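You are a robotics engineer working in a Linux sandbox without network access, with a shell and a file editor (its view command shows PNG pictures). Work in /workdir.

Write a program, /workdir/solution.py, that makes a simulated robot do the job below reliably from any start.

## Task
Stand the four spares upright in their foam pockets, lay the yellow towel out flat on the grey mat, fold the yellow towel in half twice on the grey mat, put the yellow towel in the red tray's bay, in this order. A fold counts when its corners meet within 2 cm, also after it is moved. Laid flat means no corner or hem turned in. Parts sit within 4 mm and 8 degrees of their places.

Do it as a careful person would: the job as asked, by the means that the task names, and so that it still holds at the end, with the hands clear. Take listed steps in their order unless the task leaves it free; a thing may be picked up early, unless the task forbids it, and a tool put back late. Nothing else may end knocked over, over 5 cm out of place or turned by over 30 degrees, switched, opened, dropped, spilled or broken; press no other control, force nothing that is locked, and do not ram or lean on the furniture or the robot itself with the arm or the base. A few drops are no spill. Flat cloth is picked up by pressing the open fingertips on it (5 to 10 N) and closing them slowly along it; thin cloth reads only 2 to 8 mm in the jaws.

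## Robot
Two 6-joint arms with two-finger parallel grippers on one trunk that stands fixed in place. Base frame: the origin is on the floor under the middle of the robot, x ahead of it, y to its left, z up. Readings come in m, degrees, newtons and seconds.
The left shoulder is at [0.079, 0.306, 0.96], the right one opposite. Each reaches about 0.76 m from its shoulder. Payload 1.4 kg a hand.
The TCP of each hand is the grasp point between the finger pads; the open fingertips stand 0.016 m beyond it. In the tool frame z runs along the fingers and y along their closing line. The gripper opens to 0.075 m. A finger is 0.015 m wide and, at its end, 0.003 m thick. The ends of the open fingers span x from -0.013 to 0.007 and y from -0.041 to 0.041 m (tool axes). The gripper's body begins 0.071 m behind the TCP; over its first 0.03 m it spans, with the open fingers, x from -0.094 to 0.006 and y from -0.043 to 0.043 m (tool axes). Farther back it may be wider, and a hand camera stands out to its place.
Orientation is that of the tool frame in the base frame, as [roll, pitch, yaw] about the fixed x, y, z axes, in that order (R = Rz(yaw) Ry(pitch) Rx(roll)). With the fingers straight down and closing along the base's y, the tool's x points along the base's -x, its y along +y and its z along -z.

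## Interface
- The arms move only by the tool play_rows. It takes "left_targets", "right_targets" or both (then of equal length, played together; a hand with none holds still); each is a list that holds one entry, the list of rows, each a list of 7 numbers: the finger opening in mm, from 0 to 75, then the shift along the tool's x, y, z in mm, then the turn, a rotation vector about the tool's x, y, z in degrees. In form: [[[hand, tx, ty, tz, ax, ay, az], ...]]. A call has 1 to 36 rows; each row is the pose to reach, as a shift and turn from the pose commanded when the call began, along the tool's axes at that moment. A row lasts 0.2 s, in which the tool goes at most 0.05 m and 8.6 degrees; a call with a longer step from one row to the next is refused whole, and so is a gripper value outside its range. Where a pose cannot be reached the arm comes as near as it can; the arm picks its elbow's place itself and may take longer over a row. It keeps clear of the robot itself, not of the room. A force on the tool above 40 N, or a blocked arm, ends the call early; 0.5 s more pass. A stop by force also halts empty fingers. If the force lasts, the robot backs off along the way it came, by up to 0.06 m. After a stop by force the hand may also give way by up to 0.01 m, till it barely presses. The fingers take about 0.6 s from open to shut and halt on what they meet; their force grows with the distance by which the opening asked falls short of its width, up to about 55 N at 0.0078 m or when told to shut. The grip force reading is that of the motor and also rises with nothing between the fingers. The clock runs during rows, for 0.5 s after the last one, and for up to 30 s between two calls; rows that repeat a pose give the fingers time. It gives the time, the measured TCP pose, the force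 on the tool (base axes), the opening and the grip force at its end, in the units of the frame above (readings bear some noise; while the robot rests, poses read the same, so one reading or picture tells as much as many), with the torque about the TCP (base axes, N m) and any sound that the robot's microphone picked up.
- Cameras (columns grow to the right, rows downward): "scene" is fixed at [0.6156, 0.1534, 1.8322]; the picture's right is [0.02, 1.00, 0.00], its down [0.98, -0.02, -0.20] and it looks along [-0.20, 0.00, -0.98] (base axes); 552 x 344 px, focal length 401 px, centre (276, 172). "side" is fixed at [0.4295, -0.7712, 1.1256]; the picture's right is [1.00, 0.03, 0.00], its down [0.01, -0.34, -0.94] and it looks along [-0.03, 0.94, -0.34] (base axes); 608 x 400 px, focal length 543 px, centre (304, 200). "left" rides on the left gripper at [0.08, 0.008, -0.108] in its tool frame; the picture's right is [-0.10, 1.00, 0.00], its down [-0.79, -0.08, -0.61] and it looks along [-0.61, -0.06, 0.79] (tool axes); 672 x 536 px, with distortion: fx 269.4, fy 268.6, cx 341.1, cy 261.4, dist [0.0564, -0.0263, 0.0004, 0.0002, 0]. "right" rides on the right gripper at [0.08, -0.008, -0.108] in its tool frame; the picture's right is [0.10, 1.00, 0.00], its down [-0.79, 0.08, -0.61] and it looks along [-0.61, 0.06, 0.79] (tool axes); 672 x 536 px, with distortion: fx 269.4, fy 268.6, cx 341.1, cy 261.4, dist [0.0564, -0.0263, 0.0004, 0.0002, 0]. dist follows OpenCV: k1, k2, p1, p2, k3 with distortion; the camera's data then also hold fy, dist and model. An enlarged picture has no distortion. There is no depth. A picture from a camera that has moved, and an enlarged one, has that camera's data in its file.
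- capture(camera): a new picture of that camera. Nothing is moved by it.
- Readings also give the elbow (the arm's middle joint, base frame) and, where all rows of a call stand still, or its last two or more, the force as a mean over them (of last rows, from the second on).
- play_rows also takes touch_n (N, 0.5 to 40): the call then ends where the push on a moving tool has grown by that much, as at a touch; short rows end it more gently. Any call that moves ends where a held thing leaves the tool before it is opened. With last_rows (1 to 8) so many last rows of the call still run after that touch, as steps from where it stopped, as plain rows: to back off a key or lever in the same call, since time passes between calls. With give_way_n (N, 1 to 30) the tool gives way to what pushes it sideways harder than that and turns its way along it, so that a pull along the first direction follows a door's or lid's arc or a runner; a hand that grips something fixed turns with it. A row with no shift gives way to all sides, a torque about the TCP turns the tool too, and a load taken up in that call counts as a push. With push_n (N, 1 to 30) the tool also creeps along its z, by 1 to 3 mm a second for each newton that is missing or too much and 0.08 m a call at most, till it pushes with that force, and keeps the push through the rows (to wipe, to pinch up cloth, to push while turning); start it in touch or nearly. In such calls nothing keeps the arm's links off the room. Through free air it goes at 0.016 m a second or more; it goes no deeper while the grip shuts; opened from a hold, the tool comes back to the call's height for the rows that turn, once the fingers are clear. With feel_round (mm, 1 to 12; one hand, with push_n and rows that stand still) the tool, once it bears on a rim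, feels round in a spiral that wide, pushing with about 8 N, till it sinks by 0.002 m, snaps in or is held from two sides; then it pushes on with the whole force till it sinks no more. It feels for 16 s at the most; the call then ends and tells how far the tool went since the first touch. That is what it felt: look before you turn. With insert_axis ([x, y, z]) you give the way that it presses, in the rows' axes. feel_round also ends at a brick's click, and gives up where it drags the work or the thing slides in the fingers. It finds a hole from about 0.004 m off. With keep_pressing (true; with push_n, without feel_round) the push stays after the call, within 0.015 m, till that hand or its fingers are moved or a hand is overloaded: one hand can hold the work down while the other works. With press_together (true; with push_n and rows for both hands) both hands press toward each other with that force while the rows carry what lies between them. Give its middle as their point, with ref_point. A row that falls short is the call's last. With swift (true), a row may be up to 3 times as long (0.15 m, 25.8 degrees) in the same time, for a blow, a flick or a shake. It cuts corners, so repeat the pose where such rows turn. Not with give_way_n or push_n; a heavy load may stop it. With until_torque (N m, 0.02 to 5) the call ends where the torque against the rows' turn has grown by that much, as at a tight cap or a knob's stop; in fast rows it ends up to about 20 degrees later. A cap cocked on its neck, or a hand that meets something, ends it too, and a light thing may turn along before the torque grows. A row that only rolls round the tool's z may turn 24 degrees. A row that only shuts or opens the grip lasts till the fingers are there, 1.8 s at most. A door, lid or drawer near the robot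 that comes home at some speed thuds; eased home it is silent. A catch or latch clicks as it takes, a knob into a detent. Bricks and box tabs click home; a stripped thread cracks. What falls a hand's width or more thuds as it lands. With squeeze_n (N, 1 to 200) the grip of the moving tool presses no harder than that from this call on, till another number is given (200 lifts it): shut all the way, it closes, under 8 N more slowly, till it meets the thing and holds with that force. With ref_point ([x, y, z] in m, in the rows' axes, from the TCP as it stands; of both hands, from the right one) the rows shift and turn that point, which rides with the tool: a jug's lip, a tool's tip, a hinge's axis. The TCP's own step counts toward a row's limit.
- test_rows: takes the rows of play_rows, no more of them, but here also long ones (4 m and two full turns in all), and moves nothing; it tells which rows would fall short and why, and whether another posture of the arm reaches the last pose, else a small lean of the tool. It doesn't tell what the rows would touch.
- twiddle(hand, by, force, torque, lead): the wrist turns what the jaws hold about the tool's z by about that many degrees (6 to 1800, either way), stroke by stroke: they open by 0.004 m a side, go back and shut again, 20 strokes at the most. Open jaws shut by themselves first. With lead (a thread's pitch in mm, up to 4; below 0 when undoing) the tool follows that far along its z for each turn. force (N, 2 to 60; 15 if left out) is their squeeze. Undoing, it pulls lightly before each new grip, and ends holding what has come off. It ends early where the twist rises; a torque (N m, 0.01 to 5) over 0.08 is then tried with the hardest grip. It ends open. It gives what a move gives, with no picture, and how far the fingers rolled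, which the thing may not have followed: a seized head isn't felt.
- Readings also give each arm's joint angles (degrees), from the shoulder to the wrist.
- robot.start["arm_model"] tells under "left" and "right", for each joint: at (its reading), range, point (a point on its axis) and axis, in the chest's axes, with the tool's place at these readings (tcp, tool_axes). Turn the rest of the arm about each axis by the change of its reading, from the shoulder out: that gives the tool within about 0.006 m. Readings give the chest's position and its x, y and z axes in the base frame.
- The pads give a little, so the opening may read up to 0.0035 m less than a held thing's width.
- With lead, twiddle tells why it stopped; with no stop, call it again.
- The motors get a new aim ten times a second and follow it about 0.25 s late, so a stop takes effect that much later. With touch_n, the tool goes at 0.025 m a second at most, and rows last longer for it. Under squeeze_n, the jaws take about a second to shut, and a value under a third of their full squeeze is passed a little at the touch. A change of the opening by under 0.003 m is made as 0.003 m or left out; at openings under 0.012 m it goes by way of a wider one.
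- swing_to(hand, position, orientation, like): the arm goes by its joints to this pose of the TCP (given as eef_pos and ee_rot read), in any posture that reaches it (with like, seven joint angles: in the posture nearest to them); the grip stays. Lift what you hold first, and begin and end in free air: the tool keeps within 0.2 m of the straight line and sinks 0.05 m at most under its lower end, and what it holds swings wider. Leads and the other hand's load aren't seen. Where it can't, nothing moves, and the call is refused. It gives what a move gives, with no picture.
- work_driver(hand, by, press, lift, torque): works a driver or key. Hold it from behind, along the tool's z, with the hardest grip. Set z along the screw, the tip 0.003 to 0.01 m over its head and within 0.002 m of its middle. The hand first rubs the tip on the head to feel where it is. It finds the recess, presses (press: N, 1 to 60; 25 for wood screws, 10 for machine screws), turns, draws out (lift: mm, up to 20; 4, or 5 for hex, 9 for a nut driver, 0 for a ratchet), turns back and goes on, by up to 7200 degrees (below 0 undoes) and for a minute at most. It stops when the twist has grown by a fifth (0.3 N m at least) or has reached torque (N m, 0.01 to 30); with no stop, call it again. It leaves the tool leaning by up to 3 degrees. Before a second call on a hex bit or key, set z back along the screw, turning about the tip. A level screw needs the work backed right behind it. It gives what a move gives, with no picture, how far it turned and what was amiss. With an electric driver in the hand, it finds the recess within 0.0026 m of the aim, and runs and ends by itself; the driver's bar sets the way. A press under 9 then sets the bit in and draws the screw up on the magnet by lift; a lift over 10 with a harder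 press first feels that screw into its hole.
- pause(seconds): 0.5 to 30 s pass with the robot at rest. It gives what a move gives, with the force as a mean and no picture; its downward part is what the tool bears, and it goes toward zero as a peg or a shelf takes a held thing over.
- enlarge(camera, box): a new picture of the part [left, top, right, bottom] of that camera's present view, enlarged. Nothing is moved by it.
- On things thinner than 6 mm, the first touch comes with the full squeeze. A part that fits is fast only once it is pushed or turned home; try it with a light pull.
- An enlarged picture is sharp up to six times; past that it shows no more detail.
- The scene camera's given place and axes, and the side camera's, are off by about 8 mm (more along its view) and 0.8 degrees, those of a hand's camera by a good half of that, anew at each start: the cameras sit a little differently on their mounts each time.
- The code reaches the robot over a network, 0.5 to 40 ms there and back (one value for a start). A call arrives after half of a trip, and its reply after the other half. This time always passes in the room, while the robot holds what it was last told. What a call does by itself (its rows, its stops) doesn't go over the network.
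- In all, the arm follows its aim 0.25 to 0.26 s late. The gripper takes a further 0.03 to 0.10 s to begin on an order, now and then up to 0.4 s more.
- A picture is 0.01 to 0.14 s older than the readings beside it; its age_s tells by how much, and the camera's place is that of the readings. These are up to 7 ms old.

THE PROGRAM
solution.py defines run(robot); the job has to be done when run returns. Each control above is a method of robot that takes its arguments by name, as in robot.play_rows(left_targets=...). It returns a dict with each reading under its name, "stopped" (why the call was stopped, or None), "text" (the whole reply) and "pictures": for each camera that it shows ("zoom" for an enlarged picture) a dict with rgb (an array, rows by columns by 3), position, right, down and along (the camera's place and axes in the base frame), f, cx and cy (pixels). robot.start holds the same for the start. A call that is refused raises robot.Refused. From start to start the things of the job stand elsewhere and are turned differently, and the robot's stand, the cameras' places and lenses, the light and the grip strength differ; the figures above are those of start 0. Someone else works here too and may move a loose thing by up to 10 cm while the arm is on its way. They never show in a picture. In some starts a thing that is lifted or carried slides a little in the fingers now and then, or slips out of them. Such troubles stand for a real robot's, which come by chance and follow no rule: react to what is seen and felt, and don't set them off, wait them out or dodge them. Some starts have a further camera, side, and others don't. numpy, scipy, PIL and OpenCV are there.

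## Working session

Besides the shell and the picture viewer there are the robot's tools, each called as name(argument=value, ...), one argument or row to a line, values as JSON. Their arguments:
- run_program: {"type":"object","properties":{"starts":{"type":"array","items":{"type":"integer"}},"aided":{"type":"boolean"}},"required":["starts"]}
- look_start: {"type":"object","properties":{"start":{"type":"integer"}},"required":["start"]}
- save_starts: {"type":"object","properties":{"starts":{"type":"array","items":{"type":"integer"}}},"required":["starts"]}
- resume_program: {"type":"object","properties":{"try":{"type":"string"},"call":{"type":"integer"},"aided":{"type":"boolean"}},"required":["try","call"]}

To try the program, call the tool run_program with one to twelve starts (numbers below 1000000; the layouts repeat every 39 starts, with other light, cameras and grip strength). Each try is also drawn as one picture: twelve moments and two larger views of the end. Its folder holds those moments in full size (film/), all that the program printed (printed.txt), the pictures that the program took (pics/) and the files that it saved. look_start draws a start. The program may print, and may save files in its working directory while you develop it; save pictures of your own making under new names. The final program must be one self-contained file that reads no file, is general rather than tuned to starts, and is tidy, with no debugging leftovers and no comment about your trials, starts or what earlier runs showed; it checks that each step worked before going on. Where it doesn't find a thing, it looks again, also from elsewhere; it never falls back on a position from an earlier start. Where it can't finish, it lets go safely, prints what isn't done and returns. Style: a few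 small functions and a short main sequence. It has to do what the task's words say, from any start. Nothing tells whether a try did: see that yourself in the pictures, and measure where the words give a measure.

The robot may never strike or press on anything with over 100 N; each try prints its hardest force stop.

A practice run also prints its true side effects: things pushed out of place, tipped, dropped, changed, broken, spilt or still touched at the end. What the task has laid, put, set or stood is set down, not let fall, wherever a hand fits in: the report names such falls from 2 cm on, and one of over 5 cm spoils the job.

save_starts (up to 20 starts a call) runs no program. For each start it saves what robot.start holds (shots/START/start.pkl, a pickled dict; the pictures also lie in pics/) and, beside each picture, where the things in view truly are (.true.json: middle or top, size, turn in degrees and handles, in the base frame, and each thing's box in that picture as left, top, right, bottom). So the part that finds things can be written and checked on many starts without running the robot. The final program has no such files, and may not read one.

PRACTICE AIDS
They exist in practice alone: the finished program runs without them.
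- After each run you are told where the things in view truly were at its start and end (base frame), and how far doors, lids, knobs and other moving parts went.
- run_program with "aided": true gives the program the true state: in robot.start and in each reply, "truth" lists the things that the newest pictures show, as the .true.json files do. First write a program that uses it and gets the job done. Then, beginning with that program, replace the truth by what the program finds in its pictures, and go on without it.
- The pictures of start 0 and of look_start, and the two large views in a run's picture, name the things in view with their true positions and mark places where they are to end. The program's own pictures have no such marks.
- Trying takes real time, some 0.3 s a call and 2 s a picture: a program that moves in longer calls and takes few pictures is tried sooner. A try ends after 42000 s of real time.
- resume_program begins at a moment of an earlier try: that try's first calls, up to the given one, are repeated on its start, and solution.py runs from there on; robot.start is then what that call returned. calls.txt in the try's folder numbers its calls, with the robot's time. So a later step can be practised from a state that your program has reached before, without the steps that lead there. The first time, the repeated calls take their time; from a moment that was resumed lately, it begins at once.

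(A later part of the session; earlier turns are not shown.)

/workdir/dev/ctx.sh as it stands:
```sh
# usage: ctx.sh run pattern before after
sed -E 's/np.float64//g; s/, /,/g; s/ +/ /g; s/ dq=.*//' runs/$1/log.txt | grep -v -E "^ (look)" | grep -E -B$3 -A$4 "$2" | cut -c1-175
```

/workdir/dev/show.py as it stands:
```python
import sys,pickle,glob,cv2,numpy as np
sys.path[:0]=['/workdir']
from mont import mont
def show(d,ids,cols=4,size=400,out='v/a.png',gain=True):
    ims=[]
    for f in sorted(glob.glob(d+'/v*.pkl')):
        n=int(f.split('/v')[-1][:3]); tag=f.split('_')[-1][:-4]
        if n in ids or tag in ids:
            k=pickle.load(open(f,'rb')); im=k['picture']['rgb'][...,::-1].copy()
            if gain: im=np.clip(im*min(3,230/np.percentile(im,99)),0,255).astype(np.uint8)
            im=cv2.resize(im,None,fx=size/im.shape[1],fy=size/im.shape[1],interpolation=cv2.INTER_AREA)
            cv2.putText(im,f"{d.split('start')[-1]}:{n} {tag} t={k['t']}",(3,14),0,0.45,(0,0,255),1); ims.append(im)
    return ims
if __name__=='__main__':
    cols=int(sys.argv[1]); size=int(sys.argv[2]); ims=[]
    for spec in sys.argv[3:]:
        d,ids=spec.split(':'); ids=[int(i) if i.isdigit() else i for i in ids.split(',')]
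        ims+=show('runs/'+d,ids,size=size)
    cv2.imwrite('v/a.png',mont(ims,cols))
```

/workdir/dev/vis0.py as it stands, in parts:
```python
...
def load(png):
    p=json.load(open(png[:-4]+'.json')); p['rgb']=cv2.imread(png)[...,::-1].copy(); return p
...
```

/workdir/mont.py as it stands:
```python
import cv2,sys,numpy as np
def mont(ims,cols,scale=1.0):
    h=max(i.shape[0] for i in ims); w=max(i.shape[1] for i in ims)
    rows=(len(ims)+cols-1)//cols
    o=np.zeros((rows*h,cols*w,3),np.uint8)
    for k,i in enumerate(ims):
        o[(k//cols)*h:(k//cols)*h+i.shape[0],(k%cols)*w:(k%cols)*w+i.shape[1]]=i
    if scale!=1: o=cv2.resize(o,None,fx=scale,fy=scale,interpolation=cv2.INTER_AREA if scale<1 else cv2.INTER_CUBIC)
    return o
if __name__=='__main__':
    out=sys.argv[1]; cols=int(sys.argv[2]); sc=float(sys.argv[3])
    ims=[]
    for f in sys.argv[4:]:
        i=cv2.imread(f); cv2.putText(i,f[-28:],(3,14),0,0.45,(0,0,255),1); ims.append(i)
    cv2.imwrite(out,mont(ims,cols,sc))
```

```bash
cd /workdir; sed -E 's/np.float64//g; s/, /,/g; s/ +/ /g; s/ dq=.*//' runs/030_start46/log.txt | grep -E "STOP|TROUBLE|STEP|TOWEL|flat|folded|pinch|stretch|trail|SPREAD|MISFIT|FOLD|hems" | cut -c1-230 
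```

```text
STOP 94.3 stopped in row 4 (left hand): the held thing left the tool; the commanded pose is now the measured one []
TROUBLE 100.0 a move was stopped
TOWEL 106 316.7 box [160. 243.] at [-44. -37.] yaw 22.1 area 0.233 TRUE [[-48,73,3],[9,-20,4],[-29,-164,3],[-12,49,30]] open 0.26 d01,12,23,30,02,13=[109,149,214,43,238,72]
flat? [0.1596 0.2425] 22.1 0.233 0.1493 [1.1,1.2,1.5,1.6] -0.0757 [ 0.0246 -0.0356 0.003 ]
STEP spread_towel 316.7
pinch left [-31,-162,0] [-0.6696 0.7427 0. ] 0.14 False 0.03 pitch 8 lean 4
TOWEL 109 344.7 box [126. 162.] at [-120. -18.] yaw -40.3 area 0.131 TRUE [[-126,-112,5],[-114,-86,34],[2,181,149],[-21,148,3]] open 0.36 d01,12,23,30,02,13=[29,291,40,280,319,251]
trail 0.46 0.316 2.2
pinch right [-127,-109,0] [-0.3328 0.943 0. ] 0.14 False 0.03 pitch 8 lean 4
stretch 0.471 0.46 [(90.0),(180.0)]
TOWEL 111 375.7 box [171. 459.] at [-70. -23.] yaw 0.7 area 0.374 TRUE [[3,-231,72],[-153,-81,6],[1,224,51],[-159,54,5]] open 0.43 d01,12,23,30,02,13=[216,342,233,327,455,135]
hems [0.5398 0.4082 0.7916] [(0.39,[0.391,0.101])]
hems [ 0.5415 -0.0398 0.7989] [(0.97,[0.384,0.236])]
TOWEL 112 383.0 box [201. 458.] at [-62. -21.] yaw -5.9 area 0.501 TRUE [[6,-234,71],[-156,-98,6],[53,201,11],[-159,40,5]] open 0.52 d01,12,23,30,02,13=[212,365,266,320,437,138]
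hems [ 0.5448 -0.0424 0.7981] [(0.97,[0.384,0.223])]
pinch left [-157,39,0] [ 0.9912 -0.1322 0. ] 0.0 False 0.03 pitch 0 lean 4
stretch 0.357 0.336 [(0.0),(180.0)]
TOWEL 114 424.1 box [279. 361.] at [-68. 1.] yaw -0.3 area 0.844 TRUE [[73,-166,13],[-132,-160,6],[-199,182,5],[75,166,8]] open 0.84 d01,12,23,30,02,13=[205,349,274,332,442,386]
flat? [0.279 0.3607] -0.3 0.844 0.0705 [0.8,0.8,1.9,3.4] -0.0176 [0.0009 0.0024 0.003 ]
STEP spread_towel 424.1
pinch left [70,150,0] [-0.9911 0.1328 0. ] 0.3 False 0.024 pitch 0 lean -1
pinch right [-132,-146,0] [-0.7025 0.7117 0. ] 0.14 False 0.024 pitch 8 lean 5
stretch 0.475 0.46 [(0.0),(180.0)]
TOWEL 120 474.8 box [198. 423.] at [-2. 9.] yaw 8.2 area 0.421 TRUE [[-64,-57,12],[119,-167,40],[-113,68,5],[67,229,23]] open 0.43 d01,12,23,30,02,13=[214,331,241,314,134,400]
flat? [0.1976 0.4232] 8.2 0.421 0.155 [0.9,0.9,0.9,2.0] -0.1016 [0.067 0.0102 0.003 ]
STEP spread_towel 474.8
pinch left [66,217,0] [-0.826 -0.5637 0. ] 0.58 False 0.03 pitch 16 lean -2
TOWEL 123 505.8 box [168. 169.] at [-103. -68.] yaw -3.2 area 0.185 TRUE [[-26,79,3],[-133,-153,3],[-81,172,3],[3,182,173]] open 0.47 d01,12,23,30,02,13=[256,330,85,107,109,362]
trail 0.46 0.357 0.9
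pinch right [-135,-151,0] [0.1499 0.9887 0. ] 0.0 False 0.03 pitch 0 lean 4
stretch 0.466 0.458 [(86.0),(104.0)]
TOWEL 125 534.0 box [209. 475.] at [-82. -28.] yaw 0.2 area 0.536 TRUE [[-127,-64,7],[-4,-229,59],[-189,69,3],[4,235,70]] open 0.56 d01,12,23,30,02,13=[206,350,254,327,147,464]
hems [0.5415 0.4106 0.7891] [(0.19,[0.42,0.113])]
hems [ 0.5375 -0.0438 0.7941] [(0.95,[0.355,0.252])]
TOWEL 126 540.4 box [269. 414.] at [ -0. -45.] yaw 23.1 area 0.605 TRUE [[-132,-82,7],[-2,-232,59],[-191,54,3],[44,198,8]] open 0.6 d01,12,23,30,02,13=[198,343,275,331,148,432]
hems [ 0.5399 -0.0469 0.7943] [(0.97,[0.354,0.238])]
pinch left [-187,54,0] [ 0.9756 -0.2196 0. ] 0.0 False 0.03 pitch 0 lean 4
stretch 0.381 0.358 [(180.0),(77.0)]
TOWEL 128 576.2 box [280. 380.] at [-59. -10.] yaw 5.7 area 0.986 TRUE [[-171,-209,7],[97,-179,10],[63,180,4],[-213,166,3]] open 0.98 d01,12,23,30,02,13=[270,361,276,378,454,464]
flat? [0.2797 0.3797] 5.7 0.986 0.0148 [0.6,0.6,0.9,1.1] -0.0122 [ 0.0094 -0.0092 0.003 ]
STEP spread_towel 576.2
pinch left [-210,150,0] [0.9985 0.0542 0. ] 0.0 False 0.024 pitch 0 lean 5
pinch right [-171,-197,0] [0.9921 0.1254 0. ] 0.0 False 0.024 pitch 0 lean 5
stretch 0.37 0.358 [(0.0),(180.0)]
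TOWEL 132 614.0 box [278. 381.] at [-76. 4.] yaw 0.0 area 1.004 TRUE [[62,-184,8],[-208,-184,3],[-211,192,3],[64,191,10]] open 1.0 d01,12,23,30,02,13=[270,376,275,375,465,463]
flat? [0.2781 0.3812] 0.0 1.004 0.0093 [0.5,0.9,0.9,1.2] -0.0094 [-0.0074 0.0055 0.003 ]
STEP fold_away 614.0
pinch left [-211,177,0] [1. 0.0005 0. ] 0.0 True 0.0195 pitch 0 lean 6
pinch right [-210,-170,0] [1. 0.0005 0. ] 0.0 True 0.0155 pitch 0 lean 8
FOLD left start [-210,190,3] end [-77,183,3] b [-75,175,0] w 0.0026
FOLD right start [-207,-183,3] end [-81,-190,3] b [-92,-171,0] w 0.0026
TOWEL 139 651.4 box [139. 383.] at [-141. 2.] yaw -1.9 area 0.501 TRUE [[-79,-191,3],[-81,-180,18],[-70,189,11],[-64,185,5]] open 0.51 d01,12,23,30,02,13=[11,369,7,376,380,365]
folded? [-2.4 1.7] 0.961
MISFIT 141 2 true 7 seen 7 with covered 12 [[-71,189,14],[-71,188,6],[-65,185,6],[-65,185,6],[-77,183,3]]
MISFIT 142 2 true 11 seen 7 with covered 7 [[-83,-185,14],[-79,-190,6],[-79,-190,6],[-79,-190,6],[-81,-190,3]]
SPREAD fold_away 142 [7,11] {}
STEP fold_across 651.4
TOWEL 143 669.4 box [140. 381.] at [-141. 3.] yaw -1.6 area 0.498 TRUE [[-77,-189,3],[-79,-177,18],[-69,189,11],[-64,185,5]] open 0.51 d01,12,23,30,02,13=[12,366,6,374,378,362]
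folded? [ -4.2 186.8] 0.952
folded? [-1.2 -0.2] 0.952
MISFIT 145 2 true 6 seen 7 with covered 7 [[-71,189,14],[-71,188,6],[-65,185,6],[-65,185,6]]
MISFIT 146 2 true 12 seen 6 with covered 6 [[-81,-182,14],[-80,-188,6],[-78,-187,6],[-78,-187,6]]
SPREAD fold_across 146 [6,12] {}
STEP fold_across 669.4
TOWEL 147 687.8 box [140. 381.] at [-141. 3.] yaw -1.5 area 0.497 TRUE [[-76,-188,3],[-78,-176,18],[-69,189,11],[-64,185,5]] open 0.51 d01,12,23,30,02,13=[12,365,6,373,377,361]
folded? [ -3.7 186.9] 0.946
folded? [-0.7 -0.1] 0.946
MISFIT 149 2 true 6 seen 7 with covered 7 [[-71,189,14],[-71,188,6],[-65,185,6],[-65,185,6]]
MISFIT 150 2 true 12 seen 6 with covered 6 [[-80,-182,14],[-77,-187,6],[-77,-187,6],[-77,-187,6]]
SPREAD fold_across 150 [6,12] {}
STEP fold_across 687.8
TOWEL 151 706.0 box [140. 381.] at [-141. 3.] yaw -1.5 area 0.496 TRUE [[-75,-187,3],[-78,-176,18],[-69,189,11],[-64,185,5]] open 0.51 d01,12,23,30,02,13=[11,365,6,372,376,361]
folded? [ -3.7 186.9] 0.945
folded? [-0.7 -0.1] 0.945
MISFIT 153 2 true 6 seen 7 with covered 7 [[-71,189,14],[-71,188,6],[-65,185,6],[-65,185,6]]
MISFIT 154 2 true 11 seen 7 with covered 7 [[-80,-181,14],[-77,-187,6],[-77,-187,6],[-76,-185,6]]
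SPREAD fold_across 154 [6,11] {}
```

```bash
cd /workdir; sh dev/ctx.sh 030_start46 "STEP fold_across 651" 0 14; python3 dev/show.py 3 500 030_start46:139,143,147; for s in 46 15 18 24 61 8 11 14 20 23 25 52; do python3 - <<E
import pickle,glob,numpy as np
f=sorted(glob.glob('runs/030_start$s/v*.pkl'))[-1]; k=pickle.load(open(f,'rb')); b=k['bench']
def cor(r):
    c,y,s=r; R=np.array([[np.cos(y),-np.sin(y)],[np.sin(y),np.cos(y)]]); return np.array([c[:2]+R@(np.array(q)*s/2) for q in ((-1,-1),(1,-1),(1,1),(-1,1))])-b['mat'][0][:2]
print($s,(cor(b['tray'])[2:]*1000).round().tolist(),(cor(b['board'])[:2]*1000).round().tolist())
E
done
```

```text
STEP fold_across 651.4
 t=658.1 left p=[0.3966 0.0212 0.7853] e=[-0.1 -6.2 1.8] r=[-0.4 -0.3 -0.1] tilt=11 F=[-0.7 0.4 1.7] w=0.0356 g=0.1
 t=659.9 left p=[0.3962 0.025 0.7466] e=[-0.5 -2.4 8.1] r=[-0.2 -0.1 -0.2] tilt=11 F=[-0.8 -0.9 5.4] w=0.0356 g=0.1
GLANCE pressed 659.9 [[-78,-191,3],[-81,-180,19],[-69,189,11],[-64,185,5]] {}
 t=661.3 left p=[0.399 0.0314 0.7455] e=[ 1.7 -14. 7. ] r=[-2.8 -0.7 0.1] tilt=9 F=[ 2.2 -5.4 4.9] w=0.0359 g=0.5
 t=663.0 left p=[0.4007 0.0295 0.7971] e=[ 1.7 -1.9 1.7] r=[-0.4 -0.4 -0. ] tilt=11 F=[-0.1 0.7 -0.6] w=0.0356 g=0.1
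 t=669.4 left p=[0.1124 0.5115 0.982 ] e=[-0.2 -2.1 2. ] r=[ 0.2 -0. 0. ] tilt=0 F=[1.9 3.3 2.4] w=0.0356 g=0.1
 view 143 zoom
TOWEL 143 669.4 box [140. 381.] at [-141. 3.] yaw -1.6 area 0.498 TRUE [[-77,-189,3],[-79,-177,18],[-69,189,11],[-64,185,5]] open 0.51 d01,12,23,30,02,13=[12,366,6,374,378,362
 view 144 zoom
folded? [ -4.2 186.8] 0.952
folded? [-1.2 -0.2] 0.952
 view 145 zoom
MISFIT 145 2 true 6 seen 7 with covered 7 [[-71,189,14],[-71,188,6],[-65,185,6],[-65,185,6]]
 view 146 zoom
46 [[154.0, -217.0], [-206.0, -215.0]] [[-199.0, 196.0], [120.0, 223.0]]
15 [[154.0, -215.0], [-206.0, -218.0]] [[-208.0, 223.0], [112.0, 220.0]]
18 [[140.0, -242.0], [-214.0, -308.0]] [[-206.0, 220.0], [114.0, 220.0]]
24 [[155.0, -214.0], [-205.0, -215.0]] [[-198.0, 217.0], [122.0, 217.0]]
61 [[157.0, -214.0], [-203.0, -217.0]] [[-209.0, 218.0], [111.0, 220.0]]
8 [[156.0, -214.0], [-204.0, -216.0]] [[-211.0, 233.0], [109.0, 232.0]]
11 [[153.0, -215.0], [-207.0, -213.0]] [[-184.0, 230.0], [136.0, 237.0]]
14 [[153.0, -215.0], [-207.0, -214.0]] [[-178.0, 214.0], [142.0, 226.0]]
20 [[154.0, -215.0], [-206.0, -215.0]] [[-214.0, 223.0], [106.0, 223.0]]
23 [[152.0, -217.0], [-208.0, -214.0]] [[-204.0, 221.0], [116.0, 219.0]]
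25 [[155.0, -219.0], [-205.0, -219.0]] [[-204.0, 239.0], [116.0, 240.0]]
52 [[157.0, -213.0], [-203.0, -218.0]] [[-198.0, 204.0], [122.0, 224.0]]
```

View /workdir/v/a.png

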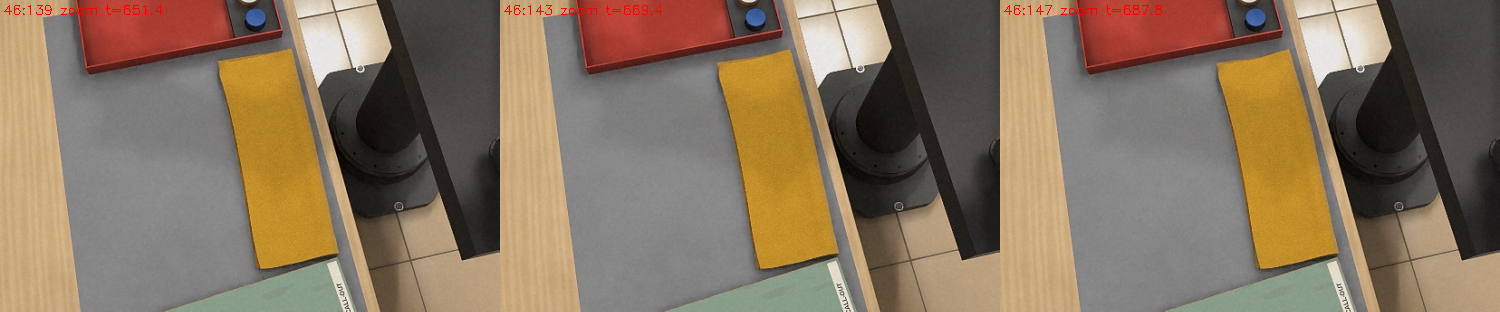

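```bash
cd /workdir; for d in runs/02[4-9]_* runs/030_*; do awk -v d=$d '/^STEP fold_across/{s=1;next} s&&/^pinch/{print d, "pinch", $3,$4,$5, $(NF-3),$(NF-2),$(NF-1),$NF; s=0} s&&/GLANCE pressed/{print d,"SLIDE"; s=0} s&&/^TROUBLE/{print d,$0; s=0}' $d/log.txt; done
```

```text
runs/024_start0 pinch [-92, -166, 0] pitch 8 lean 13
runs/024_start1 pinch [-69, -169, 0] pitch 16 lean 13
runs/024_start10 pinch [-104, -178, 0] pitch 16 lean 13
runs/024_start12 pinch [21, -187, 0] pitch 32 lean 13
runs/024_start17 pinch [-94, -175, 0] pitch 32 lean 13
runs/024_start2 pinch [-66, -178, 0] pitch 0 lean 13
runs/024_start6 pinch [-11, -172, 0] pitch 0 lean 13
runs/024_start6 pinch [-11, -174, 0] pitch 0 lean 13
runs/024_start7 pinch [-94, -180, 0] pitch 8 lean 13
runs/024_start9 pinch [20, -168, 0] pitch 8 lean 13
runs/026_start17 pinch [-118, -166, 0] pitch 24 lean 11
runs/026_start2 pinch [-68, -175, 0] pitch 0 lean 11
runs/026_start45 pinch [-11, -153, 0] pitch 0 lean 11
runs/026_start45 pinch [-70, -165, 0] pitch 0 lean 11
runs/026_start48 pinch [20, -160, 0] pitch 0 lean 11
runs/026_start6 pinch [-25, -181, 0] pitch 16 lean 11
runs/026_start80 pinch [-99, -181, 0] pitch 0 lean 11
runs/026_start84 pinch [-55, -171, 0] pitch 0 lean 11
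runs/026_start9 pinch [-7, -162, 0] pitch 0 lean 11
runs/027_start40 pinch [-140, -163, 0] pitch 0 lean 11
runs/027_start41 pinch [-117, -167, 0] pitch 0 lean 11
runs/027_start42 pinch [-130, -145, 0] pitch 0 lean 11
runs/027_start44 pinch [-75, -168, 0] pitch 0 lean 11
runs/027_start48 pinch [4, -157, 0] pitch 0 lean 11
runs/027_start49 pinch [-140, -164, 0] pitch 8 lean 11
runs/027_start53 pinch [-26, -170, 0] pitch 0 lean 11
runs/030_start14 pinch [-19, -166, 0] pitch 0 lean 11
runs/030_start14 pinch [-11, -161, 0] pitch 0 lean 11
runs/030_start15 pinch [-138, -160, 0] pitch 0 lean 11
runs/030_start20 pinch [-113, -154, 0] pitch 0 lean 11
runs/030_start25 pinch [-106, -167, 0] pitch 0 lean 11
runs/030_start46 SLIDE
runs/030_start46 SLIDE
runs/030_start46 SLIDE
runs/030_start8 pinch [-104, -158, 0] pitch 0 lean 11
```

```bash
cd /workdir; for s in 15 24 18 61; do echo "== $s"; sed -E 's/np.float64//g; s/, /,/g; s/ +/ /g; s/ dq=.*//' runs/030_start$s/log.txt | grep -E "^TROUBLE|STEP|flat|stretch|trail|SPREAD|GLANCE (left|patted|placed|closed)|RESULT" | awk '/STEP/{s=1} s' | cut -c1-150; done
```

```text
== 15
STEP spread_towel 296.5
trail 0.46 0.322 0.6
stretch 0.47 0.462 [(180.0),(93.0)]
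stretch 0.38 0.354 [(180.0),(180.0)]
flat? [0.2751 0.3825] -3.9 1.003 0.0161 [0.6,0.6,0.7,1.9] -0.0324 [ 0.0217 -0.0002 0.003 ]
STEP spread_towel 395.9
stretch 0.367 0.35 [(0.0),(180.0)]
flat? [0.2797 0.375 ] -2.9 0.99 0.0334 [0.6,0.9,0.9,2.5] -0.0289 [0.0122 0.0008 0.003 ]
STEP spread_towel 435.3
stretch 0.329 0.312 [(0.0),(180.0)]
flat? [0.2815 0.376 ] -2.3 0.999 0.0102 [0.6,0.7,0.9,1.0] -0.0403 [ 0.0286 -0.0117 0.003 ]
STEP fold_away 475.2
GLANCE closed 489.8 [[106,190,10],[-158,205,5],[-179,-173,4],[94,-175,5]] {'left': ([-153,189,3],0.0083),'right': ([-179,-159,1],0.0071)}
GLANCE placed 501.5 [[-73,213,8],[-85,225,22],[-90,-152,10],[-78,-157,5]] {'left': ([-86,209,20],0.0024),'right': ([-90,-142,12],0.0025)}
SPREAD fold_away 129 [9,11] {}
STEP fold_across 512.4
GLANCE closed 525.5 [[-71,212,7],[-78,219,14],[-83,-141,11],[-92,-149,3]] {'left': ([-135,-126,7],0.006)}
GLANCE placed 534.6 [[-71,214,6],[-78,221,13],[-73,220,22],[-110,190,58]] {'left': ([-134,207,21],0.0062)}
SPREAD fold_across 134 [5,6,9,10,11,13] {}
STEP turn_bundle 542.7
SPREAD turn_bundle 137 [5,6,6,6,8,8] {}
STEP stow 561.6
GLANCE closed 576.2 [[-180,-23,6],[-173,-22,12],[-177,-18,22],[-173,-26,44]] {'right': ([-165,-45,7],0.0169)}
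GLANCE placed 591.7 [[-42,-275,20],[-33,-276,18],[-49,-269,35],[-56,-277,54]] {'right': ([-31,-298,25],0.0098)}
GLANCE left 596.0 [[-52,-268,7],[-70,-274,7],[-71,-267,12],[-68,-270,28]] {}
GLANCE patted 598.7 [[-52,-268,7],[-70,-274,7],[-72,-266,15],[-67,-270,25]] {}
SPREAD stow 143 [5,5,8,16,19,20] {}
RESULT True True 606.0
== 24
STEP spread_towel 252.7
trail 0.46 0.3 2.0
stretch 0.429 0.416 [(91.0),(180.0)]
stretch 0.356 0.34 [(180.0),(180.0)]
flat? [0.2767 0.3748] 0.9 0.94 0.0258 [0.7,0.9,0.9,1.4] -0.0788 [ 0.0067 -0.0075 0.003 ]
STEP spread_towel 360.6
stretch 0.362 0.345 [(0.0),(180.0)]
flat? [0.2794 0.3756] 4.1 0.978 0.0231 [0.7,0.8,1.2,2.6] -0.0667 [ 0.0037 -0.0025 0.003 ]
STEP spread_towel 398.6
stretch 0.342 0.327 [(0.0),(180.0)]
flat? [0.2762 0.377 ] 0.7 0.979 0.01 [0.5,0.7,0.8,0.9] -0.0848 [ 0.0128 -0.0118 0.003 ]
STEP spread_towel 436.8
stretch 0.36 0.343 [(0.0),(180.0)]
flat? [0.2773 0.3756] 2.9 0.99 0.0094 [0.6,0.6,0.7,1.0] -0.0658 [-0.0013 -0.0062 0.003 ]
STEP fold_away 474.6
GLANCE closed 489.1 [[127,-162,12],[-136,-182,6],[-154,197,2],[113,202,7]] {'left': ([-149,180,4],0.0083),'right': ([-138,-165,2],0.007)}
GLANCE placed 500.8 [[-14,-164,2],[-23,-158,17],[-14,219,12],[-4,205,6]] {'left': ([-15,203,14],0.0037),'right': ([-25,-144,18],0.0025)}
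flat? [0.1408 0.3862] -1.3 0.504 0.0149 [0.7,0.9,1.1,2.4] -0.0758 [-0.0633 0.007 0.003 ]
SPREAD fold_away 114 [9,18] {}
RESULT True False 512.7
== 18
STEP spread_towel 319.1
trail 0.46 0.258 3.1
trail 0.37 0.324 2.2
stretch 0.346 0.332 [(89.0),(180.0)]
flat? [0.2807 0.3756] 4.8 0.996 0.0095 [0.4,0.8,0.8,1.1] -0.0599 [ 0.0305 -0.0006 0.003 ]
STEP fold_away 390.5
GLANCE closed 404.3 [[-131,-200,5],[137,-173,3],[102,194,5],[-158,177,4]] {'left': ([-152,160,4],0.008),'right': ([-130,-185,3],0.0064)}
GLANCE placed 415.8 [[-66,-179,12],[-47,-179,3],[-43,188,3],[-52,202,16]] {'left': ([-55,184,15],0.0024),'right': ([-59,-161,14],0.0024)}
flat? [0.144 0.3834] 3.5 0.497 0.0346 [0.8,0.9,1.1,2.6] -0.0389 [-0.0613 0.0094 0.003 ]
SPREAD fold_away 130 [2,29] {}
STEP spread_towel 427.2
trail 0.46 0.221 1.9
trail 0.37 0.347 1.7
TROUBLE 486.4 a move was stopped
flat? [0.1422 0.2491] 18.9 0.246 0.0779 [0.9,1.4,1.5,1.6] -0.0741 [-0.0202 0.0345 0.003 ]
RESULT True False 505.1
== 61
STEP spread_towel 305.6
GLANCE placed 323.8 [[-49,74,3],[9,-20,4],[-11,-171,3],[-11,48,31]] {'left': ([-35,-153,14],0.0)}
TROUBLE 327.6 a move was stopped
flat? [0.164 0.2513] 23.9 0.26 0.1083 [1.3,1.4,2.0,2.5] -0.0692 [ 0.02 -0.0614 0.003 ]
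STEP spread_towel 334.2
trail 0.46 0.232 2.0
trail 0.37 0.342 1.7
stretch 0.395 0.382 [(86.0),(180.0)]
flat? [0.2369 0.3849] 20.8 0.623 0.2099 [0.6,2.7,2.8,3.0] -0.0843 [ 0.0845 -0.0107 0.003 ]
STEP spread_towel 421.8
trail 0.46 0.246 0.7
trail 0.37 0.345 2.1
stretch 0.424 0.409 [(0.0),(104.0)]
stretch 0.372 0.352 [(0.0),(180.0)]
flat? [0.2232 0.3515] -10.2 0.387 0.1103 [1.4,2.1,2.3,2.4] -0.07 [0.0489 0.0243 0.003 ]
RESULT True False 531.1
```

```bash
cd /workdir; for d in runs/030_start{8,14,20,25,15} runs/027_start* runs/026_start*; do sed -E 's/np.float64//g; s/, /,/g; s/ +/ /g; s/ dq=.*//' $d/log.txt | awk -v d=$d '/^STEP/{s=0} /^STEP stow/{s=1; print "==", d} s&&/^(GLANCE|SPREAD|pinch|TROUBLE|MISFIT)/' | cut -c1-130; done
```

```text
== runs/030_start8
pinch right [-196,-39,0] [ 0.9998 -0.0204 0. ] 0.0 True 0.04 pitch 0 lean 15
GLANCE closed 469.5 [[-156,-21,15],[-158,-19,27],[-161,-17,37],[-159,-18,41]] {'right': ([-152,-38,14],0.0082)}
GLANCE placed 484.3 [[-43,-272,16],[-49,-270,27],[-56,-267,37],[-55,-268,41]] {'right': ([-35,-291,17],0.0077)}
GLANCE left 488.5 [[-49,-262,7],[-52,-263,12],[-66,-260,17],[-63,-262,23]] {}
GLANCE patted 491.1 [[-48,-261,7],[-52,-263,12],[-65,-260,18],[-63,-263,23]] {}
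MISFIT 74 4 true 17 seen 3 with covered 3 [[-62,-262,30],[-63,-260,10],[-65,-261,10],[-65,-261,10]]
SPREAD stow 74 [3,4,11,14,15,17] {}
== runs/030_start20
pinch right [-200,-38,0] [1. 0.0013 0. ] 0.0 True 0.04 pitch 0 lean 15
GLANCE closed 413.4 [[-155,-27,13],[-159,-31,23],[-166,-29,37],[-166,-13,46]] {'right': ([-156,-38,14],0.0087)}
GLANCE placed 428.3 [[-40,-272,18],[-47,-277,26],[-58,-276,38],[-62,-259,46]] {'right': ([-37,-287,17],0.0083)}
GLANCE left 432.5 [[-50,-270,7],[-56,-271,12],[-74,-271,13],[-67,-252,16]] {}
GLANCE patted 435.1 [[-49,-269,6],[-55,-270,10],[-73,-271,10],[-67,-251,15]] {}
MISFIT 82 4 true 24 seen 8 with covered 8 [[-66,-249,30],[-69,-255,10],[-69,-255,10],[-70,-256,10]]
SPREAD stow 82 [6,18,19,22,24,24] {}
== runs/030_start25
pinch right [-207,-40,0] [0.9998 0.0213 0. ] 0.0 True 0.04 pitch 0 lean 15
GLANCE closed 461.6 [[-168,-15,21],[-176,-21,12],[-170,-17,35],[-174,-12,35]] {'right': ([-165,-33,14],0.0078)}
GLANCE placed 477.0 [[-45,-273,22],[-50,-278,12],[-52,-274,35],[-56,-268,34]] {'right': ([-37,-294,15],0.0074)}
GLANCE left 481.2 [[-49,-270,12],[-47,-268,7],[-57,-259,25],[-64,-257,11]] {}
GLANCE patted 483.8 [[-48,-270,11],[-47,-268,6],[-56,-259,22],[-62,-257,9]] {}
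MISFIT 71 4 true 19 seen 11 with covered 11 [[-53,-262,30],[-63,-263,10],[-63,-263,10],[-64,-264,10]]
SPREAD stow 71 [3,7,13,13,18,19] {}
== runs/030_start15
pinch right [-204,-43,0] [ 0.9995 -0.0316 0. ] 0.14 True 0.04 pitch 8 lean 15
GLANCE closed 576.2 [[-180,-23,6],[-173,-22,12],[-177,-18,22],[-173,-26,44]] {'right': ([-165,-45,7],0.0169)}
GLANCE placed 591.7 [[-42,-275,20],[-33,-276,18],[-49,-269,35],[-56,-277,54]] {'right': ([-31,-298,25],0.0098)}
GLANCE left 596.0 [[-52,-268,7],[-70,-274,7],[-71,-267,12],[-68,-270,28]] {}
GLANCE patted 598.7 [[-52,-268,7],[-70,-274,7],[-72,-266,15],[-67,-270,25]] {}
MISFIT 143 4 true 20 seen 7 with covered 7 [[-66,-271,30],[-72,-268,10],[-72,-268,10],[-72,-269,10]]
SPREAD stow 143 [5,5,8,16,19,20] {}
== runs/027_start40
pinch right [-208,-41,0] [ 0.9994 -0.0345 0. ] 0.0 True 0.04 pitch 0 lean 15
GLANCE closed 572.6 [[-186,-14,36],[-177,-15,45],[-186,-19,10],[-180,-20,16]] {'right': ([-170,-43,9],0.0162)}
GLANCE placed 587.2 [[-60,-266,36],[-56,-267,45],[-46,-276,6],[-41,-275,10]] {'right': ([-36,-296,16],0.0154)}
MISFIT 136 4 true 18 seen 4 with covered 4 [[-59,-267,30],[-61,-269,10],[-62,-270,10],[-62,-270,10]]
SPREAD stow 136 [3,4,11,14,15,18] {}
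== runs/027_start44
pinch right [-172,-46,0] [1. 0.0021 0. ] 0.0 True 0.04 pitch 0 lean 15
GLANCE closed 499.4 [[-136,-20,35],[-134,-23,37],[-131,-24,16],[-133,-25,25]] {'right': ([-127,-44,14],0.0075)}
GLANCE placed 513.9 [[-54,-264,36],[-53,-267,39],[-42,-268,19],[-48,-269,28]] {'right': ([-37,-291,22],0.0073)}
MISFIT 119 4 true 13 seen 8 with covered 8 [[-48,-260,30],[-56,-260,10],[-56,-260,10],[-56,-260,10]]
SPREAD stow 119 [4,5,9,9,11,13] {}
== runs/027_start53
pinch right [-114,-52,0] [1. 0.0017 0. ] 0.14 True 0.04 pitch 8 lean 15
GLANCE closed 640.6 [[-84,-27,36],[-82,-34,37],[-89,-34,11],[-84,-36,30]] {'right': ([-75,-53,12],0.0081)}
GLANCE placed 655.0 [[-54,-266,39],[-53,-273,41],[-51,-273,14],[-52,-275,33]] {'right': ([-37,-292,20],0.0075)}
MISFIT 182 4 true 15 seen 8 with covered 8 [[-61,-269,30],[-67,-265,10],[-67,-265,10],[-68,-266,10]]
SPREAD stow 182 [7,7,8,8,10,15] {}
== runs/026_start17
pinch right [-201,-29,0] [ 0.9839 -0.1788 0. ] 0.0 True 0.04 pitch 0 lean 15
GLANCE closed 298.9 [[-162,-2,18],[-161,-8,24],[-168,-12,41],[-165,-18,42]] {'right': ([-158,-33,16],0.0083)}
GLANCE hanging 307.3 [[98,-293,236],[99,-300,242],[92,-305,259],[95,-309,260]] {'right': ([108,-325,235],0.0078)}
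GLANCE placed 313.9 [[-44,-258,15],[-40,-263,24],[-52,-268,39],[-50,-272,42]] {'right': ([-33,-288,21],0.0078)}
GLANCE opened 316.5 [[-46,-249,7],[-58,-253,14],[-69,-267,26],[-61,-269,29]] {}
GLANCE left 318.3 [[-48,-249,7],[-61,-254,13],[-75,-272,16],[-63,-270,23]] {}
SPREAD stow 72 [12,14,16,22,26,35] {'inset2': 0.045,'swing2': 0,'aside2': 0}
== runs/026_start2
pinch right [-205,-53,0] [ 0.9998 -0.0196 0. ] 0.14 True 0.04 pitch 8 lean 15
GLANCE closed 228.7 [[-173,-25,34],[-171,-30,37],[-173,-26,7],[-165,-31,10]] {'right': ([-163,-51,13],0.0083)}
GLANCE hanging 237.2 [[92,-301,255],[93,-307,259],[91,-300,234],[101,-306,232]] {'right': ([105,-325,237],0.0079)}
GLANCE placed 243.4 [[-57,-273,35],[-59,-279,40],[-52,-276,9],[-44,-280,16]] {'right': ([-43,-297,20],0.0079)}
GLANCE opened 246.0 [[-60,-262,17],[-62,-271,29],[-50,-257,7],[-63,-266,8]] {}
GLANCE left 247.6 [[-61,-263,16],[-63,-271,27],[-52,-258,7],[-64,-266,7]] {}
SPREAD stow 64 [4,5,8,10,14,17] {'inset2': 0.018,'swing2': 0,'aside2': -0.008}
== runs/026_start48
pinch right [-120,-49,0] [ 1. -0.009 0. ] 0.0 True 0.04 pitch 0 lean 15
GLANCE closed 410.7 [[-86,-28,29],[-89,-39,45],[-96,-23,16],[-83,-18,18]] {'right': ([-76,-53,14],0.0088)}
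GLANCE hanging 418.7 [[105,-297,239],[103,-308,255],[95,-293,226],[107,-287,228]] {'right': ([116,-324,225],0.0085)}
GLANCE placed 425.0 [[-42,-279,27],[-50,-290,42],[-46,-273,12],[-37,-270,18]] {'right': ([-27,-305,19],0.0085)}
GLANCE opened 427.5 [[-60,-278,13],[-58,-277,27],[-46,-257,7],[-56,-266,8]] {}
GLANCE left 429.1 [[-60,-279,12],[-59,-278,26],[-46,-258,7],[-57,-266,8]] {}
SPREAD stow 81 [1,12,13,14,24,25] {'inset2': 0.018,'swing2': 0.05,'aside2': -0.004}
== runs/026_start6
pinch right [-149,-27,0] [ 0.9669 -0.2551 0. ] 0.14 True 0.04 pitch 8 lean 15
GLANCE closed 331.9 [[-131,-8,3],[-118,-5,14],[-125,-43,22],[-136,-45,38]] {'right': ([-118,-36,11],0.0072)}
GLANCE placed 335.0 [[-130,-2,9],[-118,-1,24],[-126,-39,31],[-135,-44,49]] {'right': ([-118,-35,21],0.0069)}
GLANCE opened 337.3 [[-128,2,3],[-136,4,11],[-148,-30,12],[-140,-48,36]] {}
TROUBLE 339.1 the pinch missed the towel or one of its layers
SPREAD stow 69 [8,17,37,39,49,49] {'inset2': 0.018,'swing2': 0.05,'aside2': -0.004}
== runs/026_start6
pinch right [-145,-27,0] [ 0.9634 -0.2681 0. ] 0.14 True 0.04 pitch 8 lean 15
GLANCE closed 357.4 [[-108,-9,5],[-108,-11,22],[-113,-38,17],[-133,-49,51]] {'right': ([-108,-37,13],0.0078)}
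GLANCE placed 360.8 [[-113,-6,17],[-107,-7,30],[-113,-35,23],[-130,-50,57]] {'right': ([-108,-35,21],0.0072)}
GLANCE opened 363.1 [[-121,0,3],[-135,4,8],[-147,-31,10],[-136,-44,39]] {}
TROUBLE 365.0 the pinch missed the towel or one of its layers
SPREAD stow 77 [14,15,40,43,48,48] {'inset2': 0.018,'swing2': 0.05,'aside2': -0.004}
== runs/026_start6
pinch right [-143,-28,0] [ 0.9641 -0.2655 0. ] 0.14 True 0.04 pitch 8 lean 15
GLANCE closed 382.1 [[-100,-11,18],[-104,-7,13],[-122,-47,18],[-114,-50,49]] {'right': ([-107,-39,12],0.0087)}
GLANCE hanging 390.3 [[113,-298,234],[103,-298,230],[108,-355,249],[119,-233,27]] {'right': ([111,-326,230],0.0084)}
GLANCE placed 396.7 [[-31,-260,21],[-39,-260,14],[-39,-318,32],[60,-264,7]] {'right': ([-31,-286,17],0.0084)}
GLANCE opened 399.2 [[-34,-246,7],[-60,-247,9],[-46,-312,46],[60,-264,7]] {}
GLANCE left 400.8 [[-34,-246,7],[-60,-247,9],[-47,-310,47],[60,-264,7]] {}
SPREAD stow 89 [26,64,65,96,116,121] {'inset2': 0.018,'swing2': 0.05,'aside2': -0.004}
== runs/026_start80
pinch right [-204,-41,0] [ 0.9975 -0.0708 0. ] 0.28 True 0.04 pitch 16 lean 15
GLANCE closed 306.7 [[-166,-15,24],[-172,-45,45],[-162,-21,12],[-159,-19,17]] {'right': ([-158,-44,13],0.0085)}
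GLANCE hanging 315.1 [[103,-296,256],[97,-331,277],[107,-302,237],[109,-299,250]] {'right': ([112,-324,247],0.0083)}
GLANCE placed 321.7 [[-40,-255,28],[-55,-288,48],[-45,-269,8],[-35,-259,22]] {'right': ([-33,-284,22],0.0082)}
GLANCE opened 324.3 [[-70,-256,23],[-67,-283,32],[-45,-261,7],[-65,-265,7]] {}
GLANCE left 325.9 [[-70,-259,12],[-69,-285,31],[-46,-262,7],[-65,-266,7]] {}
SPREAD stow 72 [9,19,19,24,26,33] {'inset2': 0.068,'swing2': 0,'aside2': 0}
== runs/026_start84
pinch right [-151,-47,0] [0.9998 0.0208 0. ] 0.0 True 0.04 pitch 0 lean 15
GLANCE closed 407.3 [[-121,-13,26],[-119,-23,33],[-121,-11,3],[-123,-13,17]] {'right': ([-112,-43,13],0.0086)}
GLANCE hanging 415.4 [[107,-295,250],[108,-305,256],[110,-289,228],[105,-294,237]] {'right': ([114,-326,239],0.0082)}
GLANCE placed 421.5 [[-47,-264,28],[-48,-275,35],[-37,-262,7],[-45,-264,16]] {'right': ([-36,-294,19],0.0082)}
GLANCE opened 424.1 [[-47,-261,18],[-43,-269,24],[-32,-259,7],[-43,-260,11]] {}
GLANCE left 425.7 [[-48,-261,17],[-42,-268,25],[-34,-259,7],[-44,-261,11]] {}
SPREAD stow 80 [4,7,9,10,12,14] {'inset2': 0.068,'swing2': 0,'aside2': 0}
== runs/026_start9
pinch right [-119,-50,0] [ 0.9997 -0.0242 0. ] 0.0 True 0.04 pitch 0 lean 15
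GLANCE closed 383.3 [[-97,-31,39],[-93,-36,44],[-94,-30,8],[-90,-29,24]] {'right': ([-81,-51,13],0.0086)}
GLANCE hanging 391.2 [[96,-305,263],[99,-310,267],[100,-296,238],[102,-303,247]] {'right': ([111,-324,236],0.0086)}
GLANCE placed 397.5 [[-57,-278,38],[-56,-283,44],[-46,-271,21],[-45,-276,25]] {'right': ([-33,-296,18],0.0083)}
GLANCE opened 399.9 [[-72,-264,21],[-68,-269,26],[-65,-260,7],[-68,-271,15]] {}
GLANCE left 401.5 [[-72,-264,19],[-68,-268,25],[-65,-260,7],[-69,-270,14]] {}
SPREAD stow 80 [2,6,7,8,9,11] {'inset2': 0.045,'swing2': 0,'aside2': 0}
```

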